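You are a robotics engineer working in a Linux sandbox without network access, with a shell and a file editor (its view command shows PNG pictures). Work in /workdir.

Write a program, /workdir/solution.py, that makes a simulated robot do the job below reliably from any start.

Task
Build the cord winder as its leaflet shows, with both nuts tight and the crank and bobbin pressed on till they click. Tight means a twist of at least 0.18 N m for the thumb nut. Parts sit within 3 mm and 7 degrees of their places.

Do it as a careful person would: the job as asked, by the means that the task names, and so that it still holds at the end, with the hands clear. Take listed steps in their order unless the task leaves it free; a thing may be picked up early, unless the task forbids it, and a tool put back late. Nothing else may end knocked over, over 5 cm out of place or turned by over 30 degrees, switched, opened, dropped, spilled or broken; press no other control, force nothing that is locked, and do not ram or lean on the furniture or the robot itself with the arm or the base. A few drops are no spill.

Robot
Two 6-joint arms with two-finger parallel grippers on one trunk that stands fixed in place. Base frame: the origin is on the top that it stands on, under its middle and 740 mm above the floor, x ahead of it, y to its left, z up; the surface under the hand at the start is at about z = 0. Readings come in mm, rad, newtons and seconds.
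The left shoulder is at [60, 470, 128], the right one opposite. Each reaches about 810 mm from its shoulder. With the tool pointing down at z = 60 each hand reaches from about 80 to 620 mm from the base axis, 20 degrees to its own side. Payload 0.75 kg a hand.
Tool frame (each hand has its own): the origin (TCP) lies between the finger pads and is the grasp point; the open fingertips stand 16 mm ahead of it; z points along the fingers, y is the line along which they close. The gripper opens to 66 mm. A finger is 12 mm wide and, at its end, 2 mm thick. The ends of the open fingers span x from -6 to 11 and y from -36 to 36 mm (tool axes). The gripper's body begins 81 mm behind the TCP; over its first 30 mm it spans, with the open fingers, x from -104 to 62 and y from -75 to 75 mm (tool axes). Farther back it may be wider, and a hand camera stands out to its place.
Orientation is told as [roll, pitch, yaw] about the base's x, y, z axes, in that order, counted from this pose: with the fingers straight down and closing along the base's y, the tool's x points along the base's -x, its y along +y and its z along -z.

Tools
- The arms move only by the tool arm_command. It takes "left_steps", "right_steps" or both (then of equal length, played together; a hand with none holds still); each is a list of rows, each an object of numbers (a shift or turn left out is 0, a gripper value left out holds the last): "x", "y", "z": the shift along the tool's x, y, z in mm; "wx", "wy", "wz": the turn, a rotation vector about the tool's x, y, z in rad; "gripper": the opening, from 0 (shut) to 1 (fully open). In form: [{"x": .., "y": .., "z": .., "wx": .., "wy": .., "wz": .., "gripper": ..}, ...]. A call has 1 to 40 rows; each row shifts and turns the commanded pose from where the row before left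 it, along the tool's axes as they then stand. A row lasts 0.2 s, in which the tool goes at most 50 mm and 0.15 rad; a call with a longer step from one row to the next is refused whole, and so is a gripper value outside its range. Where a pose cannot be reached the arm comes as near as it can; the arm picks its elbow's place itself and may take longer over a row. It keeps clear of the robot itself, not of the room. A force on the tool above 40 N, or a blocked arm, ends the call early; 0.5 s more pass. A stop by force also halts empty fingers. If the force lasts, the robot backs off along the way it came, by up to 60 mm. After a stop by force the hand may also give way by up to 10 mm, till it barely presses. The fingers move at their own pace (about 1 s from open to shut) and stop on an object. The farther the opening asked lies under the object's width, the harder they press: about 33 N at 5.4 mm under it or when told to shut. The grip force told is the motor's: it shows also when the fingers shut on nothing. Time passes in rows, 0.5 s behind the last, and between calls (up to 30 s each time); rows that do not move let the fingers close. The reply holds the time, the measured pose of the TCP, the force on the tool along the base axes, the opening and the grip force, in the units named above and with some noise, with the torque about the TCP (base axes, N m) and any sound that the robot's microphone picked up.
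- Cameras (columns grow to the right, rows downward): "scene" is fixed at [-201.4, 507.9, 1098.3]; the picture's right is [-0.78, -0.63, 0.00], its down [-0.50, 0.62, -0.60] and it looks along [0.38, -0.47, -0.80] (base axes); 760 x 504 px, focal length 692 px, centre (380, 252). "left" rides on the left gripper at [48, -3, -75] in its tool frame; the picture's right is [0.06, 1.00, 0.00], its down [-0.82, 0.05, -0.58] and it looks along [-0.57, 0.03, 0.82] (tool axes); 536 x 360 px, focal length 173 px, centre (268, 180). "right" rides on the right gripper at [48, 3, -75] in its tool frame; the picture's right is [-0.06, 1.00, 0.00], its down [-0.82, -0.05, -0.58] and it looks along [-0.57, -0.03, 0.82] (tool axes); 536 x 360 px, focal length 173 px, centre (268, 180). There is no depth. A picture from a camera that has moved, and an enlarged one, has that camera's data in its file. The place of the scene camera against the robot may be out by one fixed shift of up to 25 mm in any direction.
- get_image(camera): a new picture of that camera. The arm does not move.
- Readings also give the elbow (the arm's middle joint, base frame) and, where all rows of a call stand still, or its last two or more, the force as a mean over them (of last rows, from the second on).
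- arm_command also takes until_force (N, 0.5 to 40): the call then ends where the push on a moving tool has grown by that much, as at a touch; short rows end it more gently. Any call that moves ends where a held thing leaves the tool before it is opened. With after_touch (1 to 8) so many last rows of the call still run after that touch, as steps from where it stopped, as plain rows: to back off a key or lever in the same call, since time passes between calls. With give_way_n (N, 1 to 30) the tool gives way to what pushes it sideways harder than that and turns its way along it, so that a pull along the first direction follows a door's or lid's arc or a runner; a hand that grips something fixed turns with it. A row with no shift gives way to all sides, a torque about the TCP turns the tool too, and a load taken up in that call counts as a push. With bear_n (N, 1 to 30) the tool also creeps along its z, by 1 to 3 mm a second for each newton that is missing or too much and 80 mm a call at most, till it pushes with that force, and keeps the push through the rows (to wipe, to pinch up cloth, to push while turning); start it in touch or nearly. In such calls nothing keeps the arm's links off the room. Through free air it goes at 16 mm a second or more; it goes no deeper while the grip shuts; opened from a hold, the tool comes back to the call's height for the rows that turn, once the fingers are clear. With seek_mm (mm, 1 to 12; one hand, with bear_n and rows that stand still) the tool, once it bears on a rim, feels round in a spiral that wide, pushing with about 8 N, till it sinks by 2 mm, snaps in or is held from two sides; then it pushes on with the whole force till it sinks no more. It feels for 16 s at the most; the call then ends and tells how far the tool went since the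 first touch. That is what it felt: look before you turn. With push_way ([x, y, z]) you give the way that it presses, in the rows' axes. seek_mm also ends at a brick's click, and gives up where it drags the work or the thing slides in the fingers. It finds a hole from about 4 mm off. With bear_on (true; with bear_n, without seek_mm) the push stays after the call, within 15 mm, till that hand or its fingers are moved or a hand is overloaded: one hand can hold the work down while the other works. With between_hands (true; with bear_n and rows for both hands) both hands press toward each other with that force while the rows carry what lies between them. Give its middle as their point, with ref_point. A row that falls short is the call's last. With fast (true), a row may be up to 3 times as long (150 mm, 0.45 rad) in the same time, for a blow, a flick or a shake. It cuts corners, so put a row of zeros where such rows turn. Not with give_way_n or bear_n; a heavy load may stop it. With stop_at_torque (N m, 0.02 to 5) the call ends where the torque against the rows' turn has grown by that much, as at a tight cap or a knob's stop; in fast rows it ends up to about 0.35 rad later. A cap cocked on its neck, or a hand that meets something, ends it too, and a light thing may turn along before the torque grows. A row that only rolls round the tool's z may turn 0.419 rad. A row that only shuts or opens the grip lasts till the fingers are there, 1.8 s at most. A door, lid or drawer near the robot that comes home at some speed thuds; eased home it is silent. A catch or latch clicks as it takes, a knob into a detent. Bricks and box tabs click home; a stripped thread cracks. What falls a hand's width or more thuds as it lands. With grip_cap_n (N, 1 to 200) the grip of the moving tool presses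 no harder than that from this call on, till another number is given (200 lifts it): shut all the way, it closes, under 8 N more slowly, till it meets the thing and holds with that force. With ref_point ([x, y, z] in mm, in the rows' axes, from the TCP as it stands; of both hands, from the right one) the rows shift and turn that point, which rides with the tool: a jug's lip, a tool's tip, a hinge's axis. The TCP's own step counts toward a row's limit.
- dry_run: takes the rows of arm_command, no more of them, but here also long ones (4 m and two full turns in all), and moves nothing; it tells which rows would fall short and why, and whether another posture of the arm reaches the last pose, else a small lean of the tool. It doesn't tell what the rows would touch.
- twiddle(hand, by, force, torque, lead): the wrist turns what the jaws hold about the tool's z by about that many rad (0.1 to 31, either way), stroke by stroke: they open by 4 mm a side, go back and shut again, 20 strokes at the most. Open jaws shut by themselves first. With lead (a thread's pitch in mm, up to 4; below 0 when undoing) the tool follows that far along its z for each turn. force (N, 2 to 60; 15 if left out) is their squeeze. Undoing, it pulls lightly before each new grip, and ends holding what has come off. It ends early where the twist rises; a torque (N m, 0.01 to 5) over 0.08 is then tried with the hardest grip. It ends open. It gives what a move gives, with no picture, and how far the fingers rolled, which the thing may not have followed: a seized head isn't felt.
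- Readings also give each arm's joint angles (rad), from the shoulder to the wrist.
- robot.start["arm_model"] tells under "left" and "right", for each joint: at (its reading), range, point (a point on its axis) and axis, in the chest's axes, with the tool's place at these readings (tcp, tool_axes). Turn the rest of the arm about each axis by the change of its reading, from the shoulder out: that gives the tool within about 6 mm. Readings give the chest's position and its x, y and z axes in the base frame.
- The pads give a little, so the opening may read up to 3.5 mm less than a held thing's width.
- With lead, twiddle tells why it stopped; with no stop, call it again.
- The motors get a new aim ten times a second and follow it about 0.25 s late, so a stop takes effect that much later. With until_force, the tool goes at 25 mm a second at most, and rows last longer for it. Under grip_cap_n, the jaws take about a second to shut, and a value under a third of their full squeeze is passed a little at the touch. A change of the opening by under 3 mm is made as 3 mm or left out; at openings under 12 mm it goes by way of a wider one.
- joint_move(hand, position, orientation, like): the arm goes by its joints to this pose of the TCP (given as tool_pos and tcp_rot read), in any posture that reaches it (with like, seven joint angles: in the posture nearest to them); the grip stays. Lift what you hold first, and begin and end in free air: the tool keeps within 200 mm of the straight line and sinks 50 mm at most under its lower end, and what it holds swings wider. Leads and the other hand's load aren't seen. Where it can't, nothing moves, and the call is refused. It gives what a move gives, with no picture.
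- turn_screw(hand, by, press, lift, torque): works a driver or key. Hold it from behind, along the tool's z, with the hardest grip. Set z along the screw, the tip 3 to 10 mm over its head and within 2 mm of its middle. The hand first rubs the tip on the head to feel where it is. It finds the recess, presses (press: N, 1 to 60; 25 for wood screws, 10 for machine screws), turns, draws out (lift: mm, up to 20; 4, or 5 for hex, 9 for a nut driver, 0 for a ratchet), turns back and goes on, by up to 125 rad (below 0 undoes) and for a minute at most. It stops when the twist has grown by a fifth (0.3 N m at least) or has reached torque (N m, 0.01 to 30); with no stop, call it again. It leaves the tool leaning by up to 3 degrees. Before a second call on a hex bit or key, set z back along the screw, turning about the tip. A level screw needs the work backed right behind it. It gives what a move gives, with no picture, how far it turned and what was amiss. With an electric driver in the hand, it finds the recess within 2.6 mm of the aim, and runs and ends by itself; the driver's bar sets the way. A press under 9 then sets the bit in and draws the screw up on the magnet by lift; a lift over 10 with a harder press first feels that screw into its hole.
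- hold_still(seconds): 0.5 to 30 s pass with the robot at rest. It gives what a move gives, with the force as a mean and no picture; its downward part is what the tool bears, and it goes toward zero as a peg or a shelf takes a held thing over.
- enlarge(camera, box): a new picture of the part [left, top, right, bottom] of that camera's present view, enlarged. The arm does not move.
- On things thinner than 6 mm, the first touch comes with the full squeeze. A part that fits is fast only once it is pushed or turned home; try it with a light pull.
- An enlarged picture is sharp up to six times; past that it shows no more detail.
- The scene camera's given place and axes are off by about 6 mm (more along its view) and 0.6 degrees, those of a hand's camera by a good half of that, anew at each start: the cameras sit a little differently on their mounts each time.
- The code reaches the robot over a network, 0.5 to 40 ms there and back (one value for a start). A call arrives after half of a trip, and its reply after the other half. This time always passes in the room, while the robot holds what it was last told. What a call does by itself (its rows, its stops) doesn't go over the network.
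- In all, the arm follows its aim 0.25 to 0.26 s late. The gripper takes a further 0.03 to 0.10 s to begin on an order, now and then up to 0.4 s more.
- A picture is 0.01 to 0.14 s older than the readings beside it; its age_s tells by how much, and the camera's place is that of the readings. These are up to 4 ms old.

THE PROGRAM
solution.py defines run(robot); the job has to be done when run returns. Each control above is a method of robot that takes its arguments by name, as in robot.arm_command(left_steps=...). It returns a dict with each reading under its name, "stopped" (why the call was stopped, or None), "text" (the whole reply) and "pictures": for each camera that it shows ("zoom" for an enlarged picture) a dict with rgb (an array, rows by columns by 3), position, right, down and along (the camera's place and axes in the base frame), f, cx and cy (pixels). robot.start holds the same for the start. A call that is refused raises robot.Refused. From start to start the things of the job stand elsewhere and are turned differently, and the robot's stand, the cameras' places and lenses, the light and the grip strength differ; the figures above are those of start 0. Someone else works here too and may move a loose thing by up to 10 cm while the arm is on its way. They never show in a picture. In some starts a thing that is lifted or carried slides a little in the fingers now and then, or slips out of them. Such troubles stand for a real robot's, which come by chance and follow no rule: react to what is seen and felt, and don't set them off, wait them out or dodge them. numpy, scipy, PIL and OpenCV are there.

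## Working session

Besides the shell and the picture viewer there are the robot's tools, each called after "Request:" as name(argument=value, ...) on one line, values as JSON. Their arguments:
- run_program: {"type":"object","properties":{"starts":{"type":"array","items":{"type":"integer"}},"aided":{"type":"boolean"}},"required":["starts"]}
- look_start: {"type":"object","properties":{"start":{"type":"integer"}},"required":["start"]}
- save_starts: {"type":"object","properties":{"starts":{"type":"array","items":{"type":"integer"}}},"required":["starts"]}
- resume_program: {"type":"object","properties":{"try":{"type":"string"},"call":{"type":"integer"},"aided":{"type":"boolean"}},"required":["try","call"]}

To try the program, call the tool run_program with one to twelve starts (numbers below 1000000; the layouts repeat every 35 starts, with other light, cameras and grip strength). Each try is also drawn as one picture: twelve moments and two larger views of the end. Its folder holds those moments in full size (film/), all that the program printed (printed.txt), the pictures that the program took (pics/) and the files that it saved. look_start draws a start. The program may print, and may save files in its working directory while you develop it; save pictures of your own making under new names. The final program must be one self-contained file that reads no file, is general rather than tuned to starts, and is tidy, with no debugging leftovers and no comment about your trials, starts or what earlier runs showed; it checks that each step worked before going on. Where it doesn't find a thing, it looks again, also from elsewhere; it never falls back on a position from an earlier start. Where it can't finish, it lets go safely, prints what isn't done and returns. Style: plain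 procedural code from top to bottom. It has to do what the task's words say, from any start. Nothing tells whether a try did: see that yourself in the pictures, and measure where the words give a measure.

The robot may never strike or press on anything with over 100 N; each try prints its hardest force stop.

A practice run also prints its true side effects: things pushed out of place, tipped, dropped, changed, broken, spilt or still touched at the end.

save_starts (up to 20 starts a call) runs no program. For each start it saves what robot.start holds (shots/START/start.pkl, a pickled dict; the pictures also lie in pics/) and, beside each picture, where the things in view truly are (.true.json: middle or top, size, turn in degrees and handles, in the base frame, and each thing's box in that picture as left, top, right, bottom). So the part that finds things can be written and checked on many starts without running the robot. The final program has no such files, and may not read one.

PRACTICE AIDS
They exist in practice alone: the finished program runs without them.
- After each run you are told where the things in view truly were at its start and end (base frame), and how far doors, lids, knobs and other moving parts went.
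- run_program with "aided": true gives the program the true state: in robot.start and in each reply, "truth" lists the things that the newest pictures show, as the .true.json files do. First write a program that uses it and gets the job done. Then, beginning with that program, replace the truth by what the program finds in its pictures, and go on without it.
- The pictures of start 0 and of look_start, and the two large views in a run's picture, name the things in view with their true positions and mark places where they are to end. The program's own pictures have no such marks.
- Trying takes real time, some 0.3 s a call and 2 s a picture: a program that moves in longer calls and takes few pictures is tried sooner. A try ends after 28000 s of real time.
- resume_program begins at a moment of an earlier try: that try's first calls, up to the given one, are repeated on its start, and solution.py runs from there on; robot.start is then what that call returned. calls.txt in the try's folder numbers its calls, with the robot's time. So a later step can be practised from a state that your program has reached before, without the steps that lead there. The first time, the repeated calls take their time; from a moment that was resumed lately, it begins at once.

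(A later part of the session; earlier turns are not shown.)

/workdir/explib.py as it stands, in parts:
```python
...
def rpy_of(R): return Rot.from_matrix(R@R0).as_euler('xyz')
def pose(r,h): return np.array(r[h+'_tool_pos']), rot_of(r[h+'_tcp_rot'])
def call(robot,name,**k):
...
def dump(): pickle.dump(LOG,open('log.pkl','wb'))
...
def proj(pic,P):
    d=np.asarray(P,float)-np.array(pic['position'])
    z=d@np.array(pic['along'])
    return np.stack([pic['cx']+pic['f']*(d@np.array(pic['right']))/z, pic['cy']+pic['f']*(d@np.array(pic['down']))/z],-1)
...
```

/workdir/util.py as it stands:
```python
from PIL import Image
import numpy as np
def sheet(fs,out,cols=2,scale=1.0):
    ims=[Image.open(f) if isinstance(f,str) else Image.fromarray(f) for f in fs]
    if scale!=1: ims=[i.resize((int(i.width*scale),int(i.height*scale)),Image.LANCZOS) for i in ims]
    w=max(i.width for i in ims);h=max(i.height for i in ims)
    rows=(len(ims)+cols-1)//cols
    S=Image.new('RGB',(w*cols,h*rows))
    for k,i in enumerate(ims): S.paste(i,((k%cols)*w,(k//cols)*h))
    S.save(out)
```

View /workdir/pics/a.png

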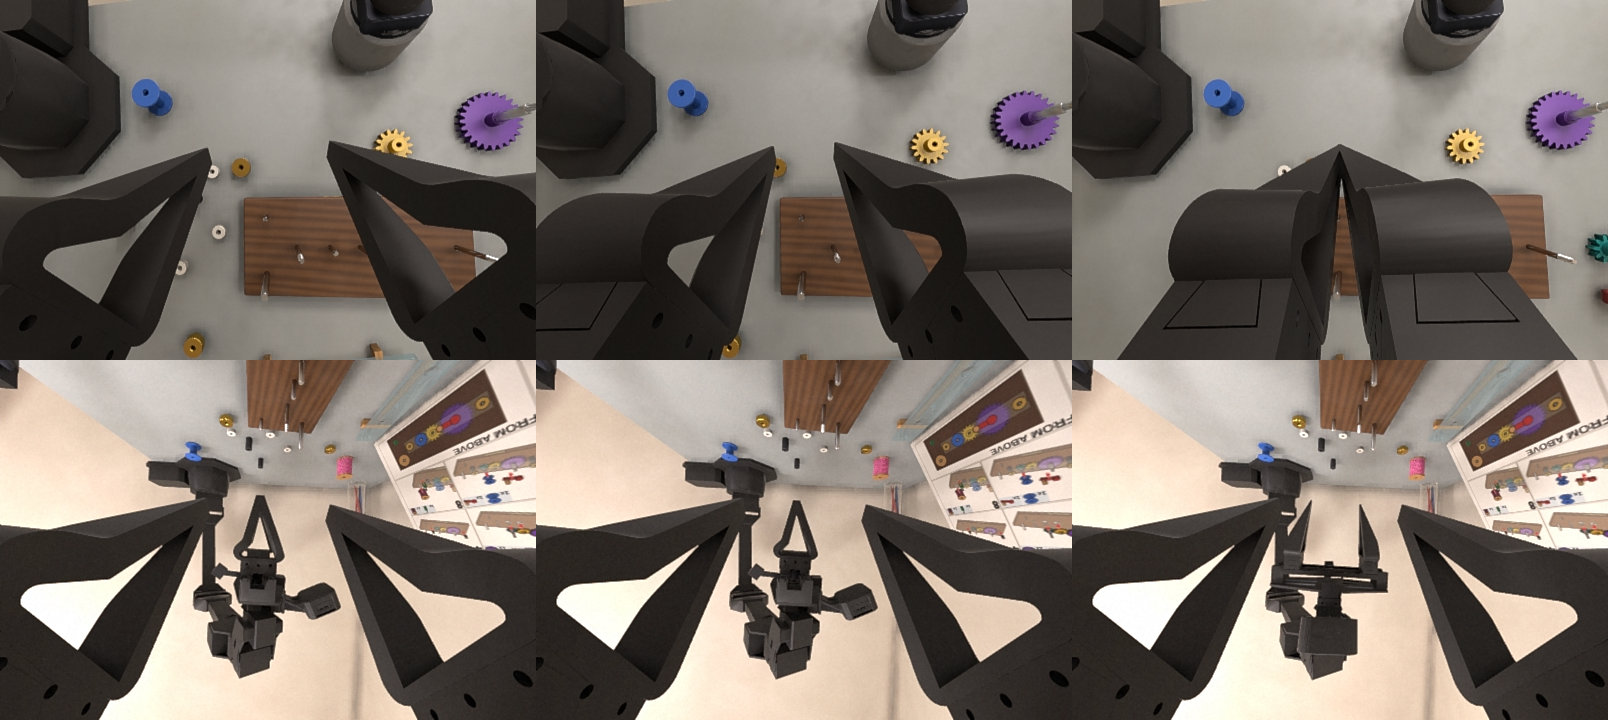

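```bash
cd /workdir; python3 -c "
import pickle,numpy as np
from util import *
F=pickle.load(open('runs/006_start4/fing.pkl','rb'))
g=lambda a:(255*(a/255.)**0.6).astype(np.uint8)
sheet([g(F[i]['views'][k]['rgb']) for i in (0,3,4) for k in (1,2)],'pics/a.png',2,1)
sheet([g(F[i]['views'][k]['rgb']) for i,k in ((10,1),(12,1))],'pics/b.png',2,1.5)
for i in (0,3,4):
  for k in (1,2): print({a:b for a,b in F[i]['views'][k].items() if a in('f','cx','cy')})
"
```

```text
{'f': 1040.2, 'cx': 535.9, 'cy': 420.0}
{'f': 1040.2, 'cx': 0.1, 'cy': 420.0}
{'f': 1040.2, 'cx': 535.9, 'cy': 420.0}
{'f': 1040.2, 'cx': 0.1, 'cy': 420.0}
{'f': 1040.2, 'cx': 535.9, 'cy': 420.0}
{'f': 1040.2, 'cx': 0.1, 'cy': 420.0}
```

View /workdir/pics/a.png

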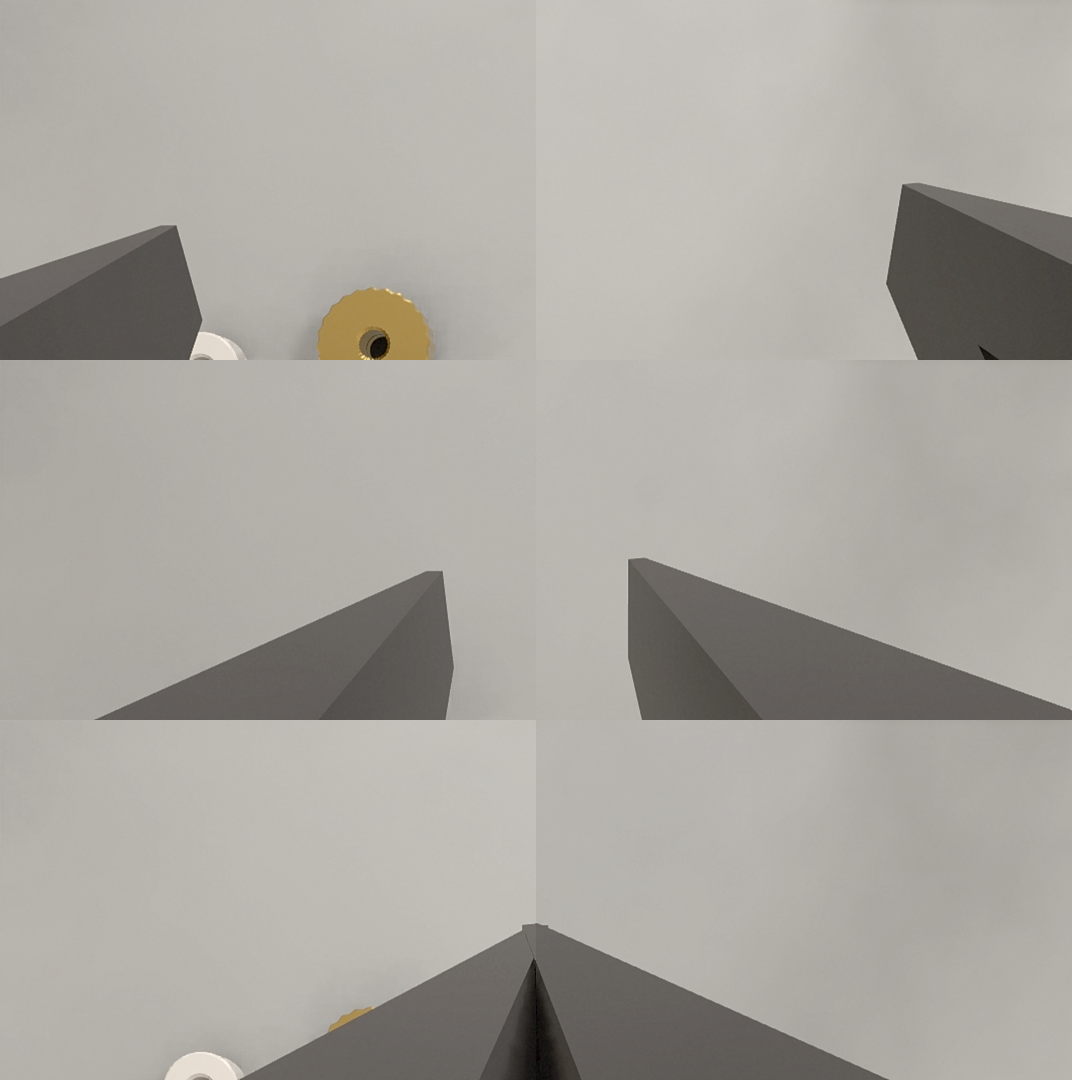

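View /workdir/pics/b.png

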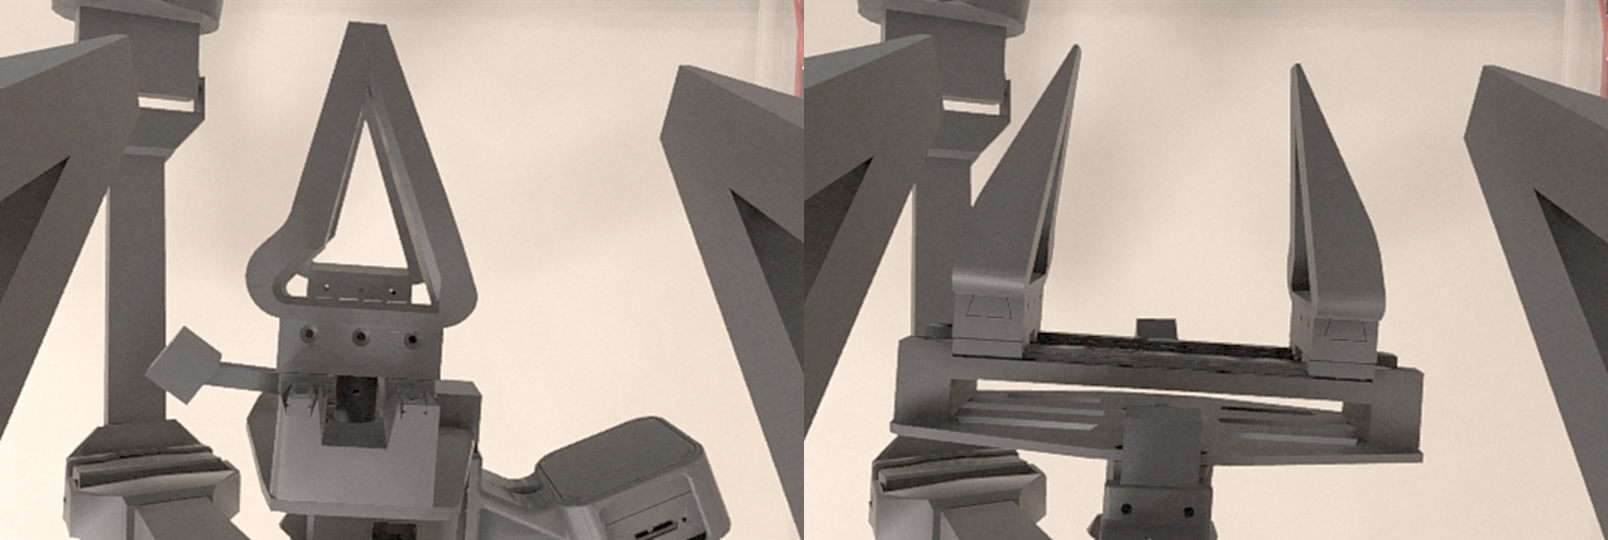

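```bash
cd /workdir
cat > col.py <<'EOF'
import numpy as np, json, pickle, cv2, collections
S=collections.defaultdict(list)
for s in range(20):
    st=pickle.load(open('shots/%d/start.pkl'%s,'rb'))
    for c in ('scene','left','right'):
        im=st['pictures'][c]['rgb'].astype(float)
        for t in json.load(open('shots/%d/pics/000_%s.true.json'%(s,c)))['things']:
            if 'box' not in t: continue
            l,tp,r,b=t['box']
            if l<6 or tp<6 or r>im.shape[1]-6 or b>im.shape[0]-6: continue
            big=im[tp-6:b+6,l-6:r+6]; m=np.ones(big.shape[:2],bool); m[3:-3,3:-3]=False
            bg=np.median(big[m],0)
            if bg.mean()<60: continue
            px=im[tp:b,l:r].reshape(-1,3)
            L=np.log((px+4)/(bg+4))
            d=np.linalg.norm(L-L.mean(1,keepdims=True),axis=1)
            if 'bush' in t['name']: d=L.mean(1)
            if 'pillar' in t['name']: d=-L.mean(1)
            k=np.argsort(-d)[len(d)//20:max(len(d)//4,len(d)//20+1)]
            v=np.median(L[k],0)
            S[t['name']].append([v[0]-v[1],v[2]-v[1],v.mean()])
            if 'bush' in t['name']: S['table'].append([np.log(bg[0]/bg[1]),np.log(bg[2]/bg[1]),bg.mean()/100])
for k,v in S.items():
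    v=np.array(v); print('%-14s n=%3d'%(k,len(v)),'rg',np.percentile(v[:,0],[5,50,95]).round(2),'bg',np.percentile(v[:,1],[5,50,95]).round(2),'lum',np.percentile(v[:,2],[5,50,95]).round(2))
EOF
python3 col.py
```

```text
winder base    n= 31 rg [0.27 0.34 0.37] bg [-0.37 -0.32 -0.19] lum [-0.75 -0.69 -0.52]
white bush     n= 96 rg [0.02 0.03 0.05] bg [-0.04 -0.01  0.01] lum [0.35 0.43 0.53]
table          n= 96 rg [-0.05  0.    0.05] bg [-0.12 -0.06  0.02] lum [0.98 1.25 1.54]
large gear     n= 22 rg [0.42 0.48 0.5 ] bg [0.73 0.81 0.84] lum [-0.43 -0.39 -0.32]
medium gear    n= 32 rg [0.23 0.25 0.28] bg [-2.   -1.69 -1.28] lum [-0.88 -0.53 -0.39]
black pillar   n= 67 rg [-0.02  0.02  0.08] bg [-0.12 -0.01  0.05] lum [-1.72 -1.37 -1.03]
cord spool     n= 33 rg [0.28 0.6  0.71] bg [-0.44  0.05  0.3 ] lum [-0.29 -0.1   0.08]
cord guide     n= 32 rg [-0.71 -0.65 -0.52] bg [-0.61 -0.58 -0.49] lum [-1.05 -0.68 -0.52]
thumb nut      n= 65 rg [0.25 0.28 0.33] bg [-1.21 -0.91 -0.79] lum [-0.87 -0.53 -0.32]
crank          n= 30 rg [0.74 1.03 1.17] bg [-0.21 -0.1  -0.05] lum [-1.03 -0.67 -0.51]
empty bobbin   n= 36 rg [-0.58 -0.5  -0.42] bg [0.56 0.61 0.64] lum [-0.68 -0.55 -0.21]
small gear     n= 30 rg [-1.1  -0.94 -0.47] bg [-0.01  0.    0.02] lum [-0.82 -0.67 -0.53]
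gear cover     n= 45 rg [-0.32 -0.07  0.29] bg [-0.26  0.02  0.11] lum [-1.27 -0.01  0.52]
stud rail      n=  1 rg [0.04 0.04 0.04] bg [0.01 0.01 0.01] lum [-0.25 -0.25 -0.25]
```

```bash
mkdir -p /workdir/src; cd /workdir
cat > dev_geo.py <<'EOF'
import numpy as np, cv2, pickle
from scipy.spatial import ConvexHull
from scipy.spatial.transform import Rotation
from scipy.optimize import least_squares
from PIL import Image

def frame(R=np.eye(3), p=(0,0,0)):
    T=np.eye(4); T[:3,:3]=R; T[:3,3]=p; return T
def turn(v): return Rotation.from_rotvec(v).as_matrix()
def twist(v): return frame(turn(v[3:]),v[:3])
def flat(x,y,z=0,yaw=0): return frame(turn([0,0,yaw]),(x,y,z))
def moved(T,P): return np.asarray(P,float)@T[:3,:3].T+T[:3,3]
inv=np.linalg.inv
DOWN=np.diag([-1.,1,-1])
def tool_of(r,h): return frame(Rotation.from_euler('xyz',r[h+'_tcp_rot']).as_matrix()@DOWN,r[h+'_tool_pos'])
def cam_of(p):
    U,_,V=np.linalg.svd(np.array([p['right'],p['down'],p['along']],float).T)
    return frame(U@V,p['position'])
def lathe(profile,x=0,y=0,n=48):
    a=np.arange(n)*2*np.pi/n
    return np.vstack([np.c_[x+r*np.cos(a),y+r*np.sin(a),np.full(n,z)] for r,z in profile])
def drum(r,z0,z1,c=0.0,x=0,y=0):
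    return lathe([(r-c,z0),(r,z0+c),(r,z1-c),(r-c,z1)],x,y)
def block(x0,x1,y0,y1,z0,z1,r=0.0):
    ball=np.array([[np.cos(a)*np.cos(b),np.sin(a)*np.cos(b),np.sin(b)] for a in np.linspace(0,np.pi/2,4) for b in np.linspace(0,np.pi/2,4)])
    return np.vstack([[x+sx*-r,y+sy*-r,z+sz*-r]+r*ball*[sx,sy,sz] for x,sx in((x0,-1),(x1,1)) for y,sy in((y0,-1),(y1,1)) for z,sz in((z0,-1),(z1,1))])
def solid(P,paint):
    return dict(points=P,planes=np.unique(ConvexHull(P).equations.round(4),axis=0),paint=paint,mid=P.mean(0),size=np.linalg.norm(P-P.mean(0),axis=1).max())
def pix(tile,Pc): return Pc[:,:2]/np.maximum(Pc[:,2:],1e-3)*tile['f']+[tile['cx'],tile['cy']]
def crossing(s,eye,rays,margin):
    gap=-(s['planes'][:,:3]@eye+s['planes'][:,3])+margin
    rate=rays@s['planes'][:,:3].T
    t=gap/np.where(abs(rate)<1e-9,1e-9,rate)
    return np.where(rate<0,t,-np.inf).max(1),np.where(rate>=0,t,np.inf).min(1)
def contour(s,eye,step):
    look=-s['planes'][np.argmax(s['planes'][:,:3]@eye+s['planes'][:,3]),:3]
    a=np.cross(look,np.eye(3)[np.argmin(abs(look))]); b=np.cross(look,a)
    d=s['points']-eye
    uv=np.c_[d@a,d@b]/(d@look)[:,None]
    i=cv2.convexHull((1000*(uv-uv.mean(0))).astype(np.float32),returnPoints=False).ravel()
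    j=np.roll(i,-1)
    seg=s['points'][j]-s['points'][i]
    L=np.linalg.norm(np.cross(seg,d[i]),axis=1)/np.linalg.norm(d[i],axis=1)+1e-9
    cum=np.r_[0,np.cumsum(L)]
    at=np.arange(step/2,cum[-1],step); k=np.searchsorted(cum,at)-1; w=(at-cum[k])/L[k]
    X=s['points'][i[k]]+w[:,None]*seg[k]
    N=np.cross(X-eye,seg[k]); N/=np.linalg.norm(N,axis=1)[:,None]+1e-12
    N*=np.sign(((X-s['mid'])*N).sum(1))[:,None]
    return X,N,(i[k],j[k],w)
def outline(solids,pose,cam,others,step):
    eye=moved(inv(pose),cam[:3,3])
    parts=[contour(s,eye,step) for s in solids]
    X=np.vstack([p[0] for p in parts]); N=np.vstack([p[1] for p in parts])
    own=np.concatenate([np.full(len(p[0]),k) for k,p in enumerate(parts)])
    idx=[np.concatenate([p[2][m] for p in parts]) for m in range(3)]
    paint=np.array([s['paint'] for s in solids])[own]
    keep=np.ones(len(X),bool)
    for sol,T,margin in [(solids,pose,0.15)]+others:
        M=inv(T)@pose; e=moved(M,eye); rays=moved(M,X)-e; L=np.linalg.norm(rays,axis=1)
        for k,s in enumerate(sol):
            near=keep&(np.linalg.norm(np.cross(rays,s['mid']-e),axis=1)<(s['size']+2*margin)*L)
            if sol is solids: near&=own!=k
            if near.any():
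                t0,t1=crossing(s,e,rays[near],margin)
                keep[near]=~((t0<t1)&(t1>0)&((t0<1)|(paint[near]==s['paint'])))
    return dict(X=X[keep],N=N[keep],own=own[keep],paint=paint[keep],i=idx[0][keep],j=idx[1][keep],w=idx[2][keep])
def in_tile(tile,M,o,border):
    Pc=moved(M,o['X']); u=pix(tile,Pc); Nc=o['N']@M[:3,:3].T
    n=Nc[:,:2]/np.linalg.norm(Nc[:,:2],axis=1)[:,None]
    h,w=tile['rgb'].shape[:2]
    ok=(Pc[:,2]>10)&(u[:,0]>border)&(u[:,1]>border)&(u[:,0]<w-border)&(u[:,1]<h-border)
    return np.flatnonzero(ok),u[ok],n[ok]
def profile(img,u,n,offs,side=0):
    p=u[:,None]+n[:,None]*offs[None,:,None]+side*np.c_[-n[:,1],n[:,0]][:,None]-0.5
    return cv2.remap(img,p.astype(np.float32),None,cv2.INTER_LINEAR,borderMode=cv2.BORDER_REPLICATE)
def edges(tile,u,n,reach):
    if 'soft' not in tile: tile['soft']=cv2.GaussianBlur(np.sqrt(tile['rgb'].astype(np.float32)+8),(0,0),0.7)
    offs=np.arange(-reach-2,reach+3,dtype=float)
    v=sum(profile(tile['soft'],u,n,offs,s) for s in(-1.5,0,1.5))/3
    d=(v[:,2:]-v[:,:-2])/2
    lum=d.mean(2,keepdims=True)
    g=np.sqrt((lum[...,0]**2)+4*((d-lum)**2).sum(2))
    a,b,c=g[:,:-2],g[:,1:-1],g[:,2:]
    peak=(b>a)&(b>=c)
    at=offs[2:-2]+0.5*(a-c)/np.minimum(a-2*b+c,-1e-6)*peak
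    return at,peak*b**2/(b**2+0.15**2)*(b>0.05)*np.sqrt(b/(g.max(1,keepdims=True)+1e-6))
def fingers_at(tool,opening,margin=1.0):
    return [(FINGER[s],tool@flat(0,s*opening/2),margin) for s in(1,-1)]
def finger(s):
    w=np.array([[-2.5,0,16],[7.5,0,16],[-2.5,1.5,16],[7.5,1.5,16],[-19,2,-35],[24,2,-35],[-19,21,-35],[24,21,-35]])
    b=np.array([[x,y,z] for x,z in((-19,-35),(24,-35),(31,-43),(33,-50),(31,-57),(22,-81),(-25,-81),(-25,-55)) for y in(2,24)])
    return [solid(w*[1,s,1],'black'),solid(b*[1,s,1.],'black')]
FINGER={s:finger(s) for s in(1,-1)}
def draw(tile,M,o,col=(0,255,0),img=None):
    img=tile['rgb'].copy() if img is None else img
    k,u,n=in_tile(tile,M,o,0)
    for p in u: img[int(p[1]),int(p[0])]=col
    return img
def fit(solids,pose,cam,tiles,others,sig,reaches=(12,6,3),step=1.0,prior=None):
    prior=pose if prior is None else prior
    for reach in reaches:
        o=outline(solids,pose,cam,others,step)
        rows=[]
        for t in tiles:
            k,u,n=in_tile(t,inv(cam)@pose,o,3)
            if len(k): rows.append((k,(u-[t['cx'],t['cy']])/t['f'],n,np.full(len(k),t['f']))+edges(t,u,n,reach))
        k,u0,n,f,at,st=[np.concatenate(c) for c in zip(*rows)]
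        X=o['X'][k]
        for s in np.geomspace(reach/2,max(reach/5,0.7),5):
            M=inv(cam)@pose; Pc=moved(M,X)
            d=((Pc[:,:2]/Pc[:,2:]-u0)*n).sum(1)*f
            w=st*np.exp(-0.5*((at-d[:,None])/s)**2)
            tot=w.sum(1); r=(w*at).sum(1)/(tot+1e-9)-d
            wt=tot/(tot+0.15)
            g=np.c_[n,-(n*Pc[:,:2]).sum(1)/Pc[:,2]]*(f/Pc[:,2])[:,None]@M[:3,:3]
            J=np.c_[g,np.cross(X,g)]
            E=inv(prior)@pose; e=np.r_[E[:3,3],Rotation.from_matrix(E[:3,:3]).as_rotvec()]
            H=(J.T*wt)@J/(3*s)**2+np.diag(1/np.array(sig)**2)
            pose=pose@twist(np.linalg.solve(H,J.T@(wt*r)/(3*s)**2-e/np.array(sig)**2))
    return pose,dict(o=o,k=k,n=n,f=f,target=(u0*n).sum(1)+(d+r)/f,wt=wt,r=r,H=H)
EOF
cat > t1.py <<'EOF'
from dev_geo import *
from util import sheet
# fingertip stereo: camera mount from the tip corners
out=[]
for run in ('006_start4','006_start9'):
  F=pickle.load(open('runs/%s/fing.pkl'%run,'rb'))
  for base in (0,5):
    h=F[base]['hand']
    f=F[base]; tool=tool_of(f['reading'],h); cam=cam_of(f['views'][0]); M=inv(tool)@cam
    print(run,h,M[:3,3].round(2),M[:3,:3].T.round(4).tolist())
    for i in (0,2,4):
        f=F[base+i]; t=f['views'][0]
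        big=dict(rgb=cv2.resize((255*(t['rgb']/255.)**0.6).astype(np.uint8),None,fx=1,fy=1),f=t['f'],cx=t['cx'],cy=t['cy'])
        img=big['rgb'].copy()
        for sol,T,m in fingers_at(np.eye(4),f['reading'][h+'_opening']):
            draw(big,inv(M)@T,outline(sol,T,M,[],0.3),img=img)
        if run=='006_start4': out.append(img)
sheet(out,'pics/a.png',3)
EOF
python3 t1.py
```

```text
006_start4 right [ 48.39   2.16 -74.97] [[-0.0596, 0.9982, -0.0002], [-0.8166, -0.0489, -0.5751], [-0.5741, -0.0341, 0.8181]]
006_start4 left [ 48.1   -3.02 -74.51] [[0.0601, 0.9982, -0.0008], [-0.8161, 0.0486, -0.5759], [-0.5748, 0.0353, 0.8175]]
006_start9 right [ 48.64   3.46 -74.86] [[-0.0587, 0.9983, -0.001], [-0.8167, -0.0486, -0.575], [-0.574, -0.0329, 0.8182]]
006_start9 left [ 48.17  -3.04 -74.23] [[0.0612, 0.9981, -0.0005], [-0.8165, 0.0498, -0.5752], [-0.5741, 0.0357, 0.818]]
```

View /workdir/pics/a.png

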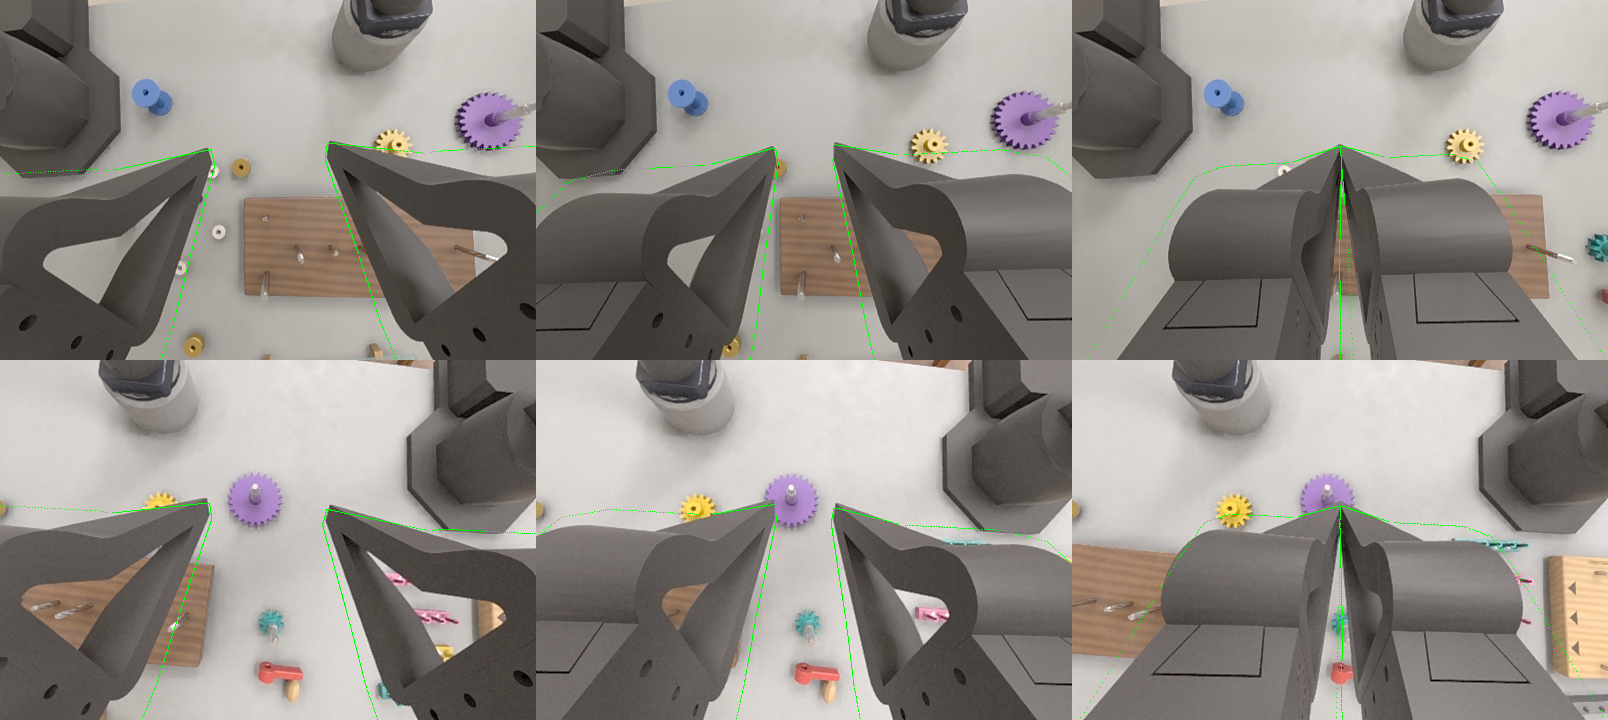

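```bash
cd /workdir; cat > dev_ref.py <<'EOF'
from dev_geo import *
from util import sheet
def refine(builder,p0,psig,obs,poses,sig,reaches=(12,8,5,3,3,2),step=1.0,verbose=True):
    """p0 dict of params; obs: dict(group,cam,tiles,arg,others); poses: dict group->pose"""
    names=[k for k in p0 if psig.get(k,1.0)>0]; p=dict(p0); prior=dict(poses); poses=dict(poses)
    G=list(poses); n=len(names)
    for reach in reaches:
        cache={}
        data=[]
        for ob in obs:
            a=ob.get('arg')
            if a not in cache:
                B=builder(p,a); dB=[]
                for k in names:
                    q=dict(p); q[k]+=0.01; dB.append([(y[0]-x[0])/0.01 for x,y in zip(B,builder(q,a))])
                cache[a]=([solid(*b) for b in B],dB)
            sol,dB=cache[a]
            pose=poses[ob['group']]
            o=outline(sol,pose,ob['cam'],ob.get('others',[]),step)
            off=np.r_[0,np.cumsum([len(s['points']) for s in sol])]
            D=np.array([np.vstack(d) for d in dB]).reshape(n,off[-1],3)
            dX=D[:,off[o['own']]+o['i']]*(1-o['w'])[None,:,None]+D[:,off[o['own']]+o['j']]*o['w'][None,:,None]
            rows=[]
            for t in ob['tiles']:
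                k,u,nn=in_tile(t,inv(ob['cam'])@pose,o,3)
                if len(k): rows.append((k,(u-[t['cx'],t['cy']])/t['f'],nn,np.full(len(k),t['f']))+edges(t,u,nn,reach))
            if not rows: continue
            k,u0,nn,f,at,st=[np.concatenate(c) for c in zip(*rows)]
            data.append((ob,o['X'][k],dX[:,k],u0,nn,f,at,st))
        dp=np.zeros(n)
        for s in np.geomspace(reach/2,max(reach/5,0.7),4):
            H=np.zeros((n+6*len(G),)*2); b=np.zeros(len(H)); res=[];W=[]
            for ob,X0,dX,u0,nn,f,at,st in data:
                X=X0+np.tensordot(dp,dX,1); gi=G.index(ob['group'])
                M=inv(ob['cam'])@poses[ob['group']]; Pc=moved(M,X)
                d=((Pc[:,:2]/Pc[:,2:]-u0)*nn).sum(1)*f
                w=st*np.exp(-0.5*((at-d[:,None])/s)**2); tot=w.sum(1); r=(w*at).sum(1)/(tot+1e-9)-d; wt=tot/(tot+0.15)
                g=np.c_[nn,-(nn*Pc[:,:2]).sum(1)/Pc[:,2]]*(f/Pc[:,2])[:,None]@M[:3,:3]
                J=np.c_[(dX*g).sum(2).T,g,np.cross(X,g)]
                ix=np.r_[np.arange(n),n+6*gi+np.arange(6)]
                H[np.ix_(ix,ix)]+=(J.T*wt)@J/(3*s)**2; b[ix]+=J.T@(wt*r)/(3*s)**2
                res.append(r);W.append(wt)
            ps=np.array([psig.get(k,1.0) for k in names])
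            H[np.arange(n),np.arange(n)]+=1/ps**2; b[:n]-=(np.array([p[k]-p0[k] for k in names])+dp)/ps**2
            for gi,gname in enumerate(G):
                E=inv(prior[gname])@poses[gname]; e=np.r_[E[:3,3],Rotation.from_matrix(E[:3,:3]).as_rotvec()]
                ix=n+6*gi+np.arange(6); H[ix,ix]+=1/np.array(sig)**2; b[ix]-=e/np.array(sig)**2
            x=np.linalg.solve(H,b); dp+=x[:n]
            for gi,gname in enumerate(G): poses[gname]=poses[gname]@twist(x[n+6*gi:n+6*gi+6])
        for k,v in zip(names,dp): p[k]+=v
        res=np.concatenate(res);W=np.concatenate(W)
    sd=np.sqrt(np.diag(np.linalg.inv(H)))[:n]
    if verbose: print('rms %.2f px, support %.2f'%(np.sqrt((W*res**2).sum()/W.sum()),W.mean()),' '.join('%s=%.2f(%.2f)'%(k,p[k],s) for k,s in zip(names,sd)))
    return p,poses
def overlay(builder,p,ob,pose,k=0,step=0.5,gamma=1):
    sol=[solid(*b) for b in builder(p,ob.get('arg'))]; t=ob['tiles'][k]
    img=(255*(t['rgb']/255.)**gamma).astype(np.uint8)
    return draw(t,inv(ob['cam'])@pose,outline(sol,pose,ob['cam'],ob.get('others',[]),step),img=img)
EOF
cat > t1.py <<'EOF'
from dev_ref import *
def B(p,op):
    out=[]
    for s in (1,-1):
        w=np.array([[p['x0'],p['y0'],16],[p['x1'],p['y0'],16],[p['x0'],p['y1'],16],[p['x1'],p['y1'],16],[p['X0'],p['Y0'],-35],[p['X1'],p['Y0'],-35],[p['X0'],p['Y1'],-35],[p['X1'],p['Y1'],-35]])
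        out.append(((w+[0,op/2,0])*[1,s,1],'black'))
    return out
p0=dict(x0=-2.5,x1=7.5,y0=0,y1=1.5,X0=-17,X1=21,Y0=3,Y1=19)
obs=[];poses={}
for run in ('006_start4','006_start9'):
  F=pickle.load(open('runs/%s/fing.pkl'%run,'rb'))
  for base in (0,5):
    h=F[base]['hand']
    f=F[base]; M=inv(tool_of(f['reading'],h))@cam_of(f['views'][0])
    T=np.eye(4)
    for i in (0,1,2,3):
        f=F[base+i]; op=f['reading'][h+'_opening']
        if i==0:
            sol=[solid(*b) for b in B(p0,op)]
            T,_=fit(sol,T,M,f['views'][1:],[],[5,5,5,.003,.003,.003],(50,30,16),0.3)
        obs.append(dict(group=run+h,cam=M,tiles=f['views'][1:],arg=op))
    poses[run+h]=T
p,poses=refine(B,p0,dict(x1=0,X0=5,X1=5,Y0=5,Y1=5),obs,poses,[5,5,5,.005,.005,.005],(20,12,8,5,3,3),0.3)
for k,T in poses.items(): print(k,T[:3,3].round(2),np.degrees(Rotation.from_matrix(T[:3,:3]).as_rotvec()).round(2))
sheet([overlay(B,p,obs[i],poses[obs[i]['group']],k,0.3,0.6) for i in (0,7) for k in (0,1)],'pics/a.png',4,0.9)
EOF
python3 t1.py
```

```text
rms 0.38 px, support 0.84 x0=-2.54(0.05) y0=-0.02(0.02) y1=1.57(0.05) X0=-20.21(1.04) X1=17.82(0.16) Y0=4.65(0.36) Y1=24.16(0.25)
006_start4right [ 2.62 -0.2  -2.53] [0.08 0.07 0.02]
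006_start4left [ 4.16 -0.19 -2.26] [-0.26 -0.29 -0.3 ]
006_start9right [0.09 3.75 3.21] [-0.2   0.19  0.  ]
006_start9left [0.18 2.53 2.98] [-0.37  0.46 -0.08]
```

View /workdir/pics/a.png

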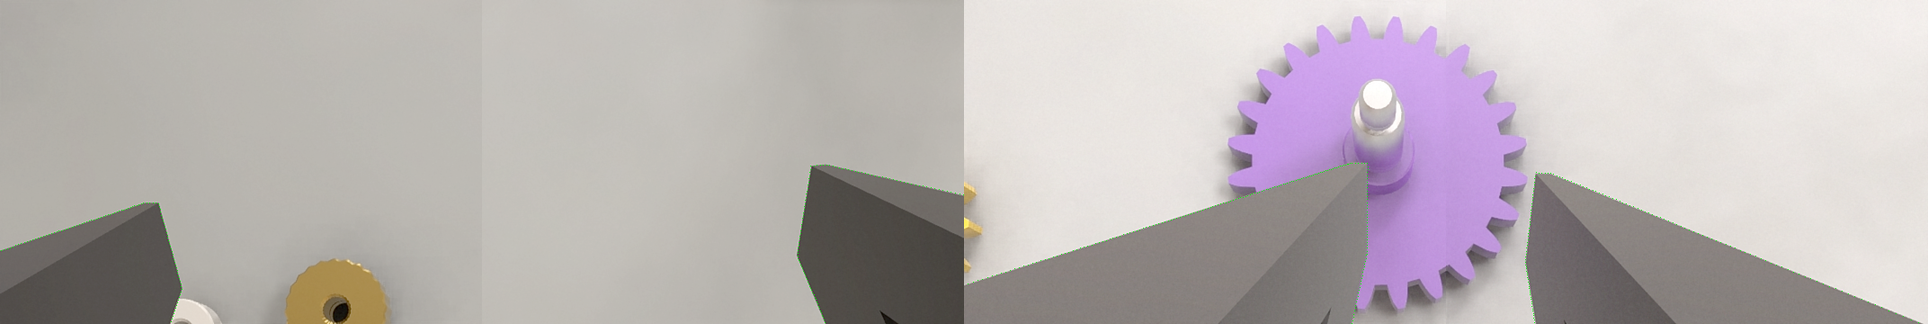

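```bash
cd /workdir
python3 - <<'EOF'
import re
s=open('dev_geo.py').read()
a=s.index('def finger(s):'); b=s.index('FINGER=')
s=s[:a]+'''def finger(s):
    w=np.array([[x,y,z] for xs,ys,z in(((-1.5,8.5),(0,1.57),16),((-19.2,18.8),(4.65,24.2),-35)) for x in xs for y in ys])
    b=np.array([[x,y,z] for x,z in((-19.5,-35),(19,-35),(26,-41),(29,-50),(27,-57),(20,-81),(-25,-81),(-27,-55)) for y in(4.7,26)])
    return [solid(w*[1,s,1],'black'),solid(b*[1,s,1.],'black')]
'''+s[b:]
s+='''
HUES=dict(wood=(-43,17,0.22,0.85),light=(-55,14,0.3,0.9),brass=(-72,11,0.6,1.5),yellow=(-82,9,0.9,9),red=(-5,17,0.5,9),pink=(23,14,0.35,9),purple=(59,15,0.4,9),blue=(129,17,0.4,9),teal=(180,17,0.35,9),green=(-138,17,0.35,9))
def tint(tile,white=None):
    if 'hue' not in tile:
        L=np.log(cv2.GaussianBlur(tile['rgb'].astype(np.float32),(0,0),0.8)+4)
        a,b=L[...,0]-L[...,1],L[...,2]-L[...,1]
        w=np.array([0,-0.06]) if white is None else white
        for lim in (0.15,0.08):
            g=(np.hypot(a-w[0],b-w[1])<lim)&(L[...,1]>4.2)
            if g.mean()>0.03: w=np.array([np.median(a[g]),np.median(b[g])])
        tile['white']=w
        tile['hue']=np.degrees(np.arctan2(b-w[1],a-w[0])); tile['sat']=np.hypot(a-w[0],b-w[1]); tile['lum']=L.mean(2)
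    return tile
def painted(tile,paint):
    tint(tile); h,dh,s0,s1=HUES[paint]
    return ((abs((tile['hue']-h+180)%360-180)<dh)&(tile['sat']>s0)&(tile['sat']<s1)).astype(np.float32)
def slide(solids,pose,cam,tile,others,paint,span,gap=2):
    o=outline(solids,pose,cam,others,2.0); M=inv(cam)@pose
    k,u,n=in_tile(tile,M,o,0); m=o['paint'][k]==paint; u,n=u[m],n[m]
    img=cv2.GaussianBlur(painted(tile,paint),(0,0),gap)
    g=np.linspace(-span,span,31); sh=np.stack(np.meshgrid(g,g),-1).reshape(-1,1,2)
    f=lambda p: cv2.remap(img,(p+sh-0.5).astype(np.float32),None,cv2.INTER_LINEAR)
    sc=(f(u-gap*n)-f(u+gap*n)).mean(1); b=sh[np.argmax(sc),0]
    z=np.median(moved(M,o['X'][k])[:,2])
    return frame(p=cam[:3,:3]@np.r_[b*z/tile['f'],0])@pose,sc.max()
'''
open('dev_geo.py','w').write(s)
EOF
cat > t2.py <<'EOF'
from dev_ref import *
import sys
def B(p,arg=None):
    out=[(block(-p['L'],p['L'],-p['W'],p['W'],p['z0'],p['H'],p['R']),'wood')]
    for k,r in (('a','rs'),('l','r'),('m','r'),('s','r'),('b','rs'),('p','rp'),('g','rg')):
        out.append((lathe([(p[r],p['H']),(p[r],p[k+'z']-p['cz']),(p[r]-p['cr'],p[k+'z'])],p[k+'x'],p[k+'y'],24),'steel'+k))
    return out
p0=dict(L=140,W=62,H=16,z0=0,R=2,r=3,rs=3,rp=4,rg=3.5,cz=1.5,cr=1,ax=-118,ay=0,az=60,lx=-63,ly=0,lz=39,mx=-5.4,my=0,mz=52,sx=31.2,sy=0,sz=39,bx=72,by=0,bz=60,px=110,py=34,pz=66,gx=110,gy=-38,gz=38)
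if __name__=='__main__':
    import cv2
    # hand-clicked start values from two mosaics
    cl={0:dict(g=(221,177),b=(347,321),s=(506,316),m=(624,315),l=(814,310),a=(1035,308),p=(241,446)),7:dict(g=(177,968-648),s=(501,1023-648),m=(612,1056-648),l=(782,1016-648),a=(944,1066-648))}
    ft={0:dict(g=(258,187),b=(398,315),s=(517,311),l=(800,307),a=(962,304),p=(311,417)),7:dict(g=(179,897-648),p=(302,1005-648),b=(373,961-648),s=(498,959-648),m=(608,957-648),l=(778,955-648),a=(932,951-648))}
    co={0:[((140,-62),(145,99)),((-140,-62),(1076,73)),((140,62),(254,488))],7:[((-140,-62),(1144,828-648))]}
    V={i:pickle.load(open('runs/005_start4/base%d.pkl'%i,'rb')) for i in (0,7)}
    B0=flat(283,-52,0,np.radians(-93)); K='almsbpg'
    def res(x):
        z=dict(zip(K,x[12:19])); z['b']=z['a']; r=[x[19]-16,(x[17]-66)*5]
        for n,i in enumerate((0,7)):
            M=inv(cam_of(V[i]))@B0@twist(x[6*n:6*n+6])
            P=[[p0[k+'x'],p0[k+'y'],z[k]] for k in cl[i]]+[[p0[k+'x'],p0[k+'y'],x[19]] for k in ft[i]]+[[*c[0],x[19]] for c in co[i]]
            U=list(cl[i].values())+list(ft[i].values())+[c[1] for c in co[i]]
            r+=list((pix(V[i],moved(M,P))*0.6-U).ravel())
        return np.array(r)
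    s=least_squares(res,np.r_[np.zeros(12),[p0[k+'z'] for k in K],16]); print(dict(zip(K,s.x[12:19].round(1))),s.x[19],np.abs(s.fun).mean())
    for k,v in zip(K,s.x[12:19]): p0[k+'z']=v
    p0['bz']=p0['az']; p0['H']=s.x[19]
    sol=[solid(*b) for b in B(p0)]
    obs=[];poses={}
    for run,bp in (('006_start4',(283,-52,0,np.radians(-93))),('006_start9',(288,-139,0,np.radians(-85)))):
        D=pickle.load(open('runs/%s/cal.pkl'%run,'rb'))
        for i,d in enumerate(D):
            h=d['hand']; cam=cam_of(d['views'][0]); tool=tool_of(d['reading'],h)
            F=fingers_at(tool,66,4)
            T,sc=slide(sol,flat(*bp),cam,d['views'][0],F,'wood',25,3)
            T,inf=fit(sol[:1],T,cam,d['views'][:1],F,[20,20,20,.1,.1,.1],(12,8,5,3),2)
            T,inf=fit(sol,T,cam,d['views'][1:],F,[20,20,20,.1,.1,.1],(10,6,4),1)
            print(i,h,round(sc,2),round(inf['wt'].mean(),2),end='; ')
            for v in d['views']:
                for k in ('soft','hue','sat','lum'): v.pop(k,None)
            if inf['wt'].mean()>0.6:
                poses[run,i]=T
                if d['tag']=='rand' and i%2==0: obs.append(dict(group=(run,i),cam=cam,tiles=d['views'][1:],others=F))
    pickle.dump(poses,open('boardposes.pkl','wb'))
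    p,ps=refine(B,p0,dict(L=0,z0=0.01,ay=0.3),obs,{o['group']:poses[o['group']] for o in obs},[20,20,20,.1,.1,.1],(8,5,3,3,2))
    pickle.dump(p,open('boardp.pkl','wb'))
    sheet([overlay(B,p,obs[i],ps[obs[i]['group']],k) for i in (0,) for k in range(4)],'pics/a.png',2,1)
EOF
time python3 t2.py
```

```text
{'a': np.float64(61.9), 'l': np.float64(42.1), 'm': np.float64(54.3), 's': np.float64(41.9), 'b': np.float64(-1454.0), 'p': np.float64(65.9), 'g': np.float64(40.1)} 19.612747086284855 1.1245276460518023
0 right 0.43 0.82; 1 right 0.58 0.76; 2 right 0.49 0.82; 3 right 0.62 0.79; 4 right 0.52 0.83; 5 right 0.57 0.78; 6 right 0.37 0.82; 7 right 0.49 0.82; 8 right 0.4 0.83; 9 right 0.62 0.78; 10 right 0.44 0.82; 11 right 0.41 0.84; 12 right 0.53 0.71; 13 right 0.56 0.54; 14 right 0.56 0.78; 15 right 0.43 0.84; 16 right 0.5 0.74; 17 right 0.49 0.81; 18 right 0.46 0.83; 19 right 0.59 0.8; 20 right 0.59 0.8; 21 right 0.47 0.79; 22 right 0.43 0.79; 23 right 0.42 0.8; 24 right 0.4 0.79; 25 right 0.42 0.8; 26 right 0.43 0.53; 27 right 0.44 0.58; 28 right 0.46 0.68; 29 right 0.44 0.54; 30 right 0.44 0.55; 31 right 0.45 0.77; 32 right 0.46 0.77; 33 right 0.45 0.78; 34 right 0.45 0.53; 35 right 0.44 0.78; 36 right 0.44 0.55; 37 right 0.44 0.53; 38 right 0.42 0.55; 39 right 0.43 0.77; 40 right 0.42 0.53; 41 left 0.54 0.82; 42 left 0.61 0.81; 43 left 0.66 0.8; 44 left 0.64 0.82; 45 left 0.52 0.81; 46 left 0.59 0.82; 47 left 0.63 0.8; 48 left 0.62 0.79; 49 left 0.65 0.78; 50 left 0.65 0.82; 51 left 0.62 0.82; 52 left 0.53 0.75; 0 right 0.5 0.83; 1 right 0.47 0.82; 2 right 0.42 0.78; 3 right 0.52 0.82; 4 right 0.53 0.73; 5 right 0.59 0.84; 6 right 0.42 0.58; 7 right 0.46 0.83; 8 right 0.64 0.78; 9 right 0.5 0.82; 10 right 0.43 0.83; 11 right 0.64 0.8; 12 right 0.42 0.7; 13 right 0.5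 0.85; 14 right 0.51 0.82; 15 right 0.36 0.46; 16 right 0.53 0.79; 17 right 0.43 0.84; 18 right 0.41 0.75; 19 right 0.45 0.81; 20 right 0.53 0.83; 21 right 0.39 0.8; 22 right 0.39 0.78; 23 right 0.36 0.78; 24 right 0.32 0.79; 25 right 0.33 0.79; 26 right 0.38 0.77; 27 right 0.38 0.78; 28 right 0.36 0.77; 29 right 0.37 0.78; 30 right 0.39 0.77; 31 right 0.39 0.79; 32 right 0.39 0.79; 33 right 0.39 0.79; 34 right 0.39 0.78; 35 right 0.38 0.77; 36 right 0.38 0.77; 37 right 0.4 0.79; 38 right 0.38 0.78; 39 right 0.38 0.77; 40 right 0.38 0.77; 41 left 0.61 0.79; 42 left 0.63 0.81; 43 left 0.58 0.81; 44 left 0.59 0.81; 45 left 0.63 0.74; 46 left 0.59 0.77; 47 left 0.53 0.71; 48 left 0.64 0.79; 49 left 0.62 0.81; 50 left 0.53 0.62; 51 left 0.64 0.77; 52 left 0.58 0.8; rms 0.35 px, support 0.81 W=61.92(0.02) H=18.72(0.21) z0=0.00(0.01) R=2.86(0.14) r=2.86(0.02) rs=2.93(0.02) rp=4.03(0.03) rg=2.99(0.05) cz=2.56(0.22) cr=0.76(0.10) ax=-118.20(0.07) ay=-0.06(0.05) az=61.74(0.26) lx=-63.02(0.07) ly=-0.08(0.06) lz=41.64(0.25) mx=-5.31(0.07) my=-0.06(0.05) mz=53.75(0.25) sx=31.43(0.08) sy=-0.03(0.06) sz=41.68(0.26) bx=72.32(0.08) by=-0.10(0.05) bz=61.88(0.25) px=110.33(0.06) py=33.99(0.06) pz=64.71(0.25) gx=110.25(0.09) gy=-38.11(0.06) gz=38.57(0.29)
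real	0m12.311s
user	0m12.913s
sys	0m1.107s
```

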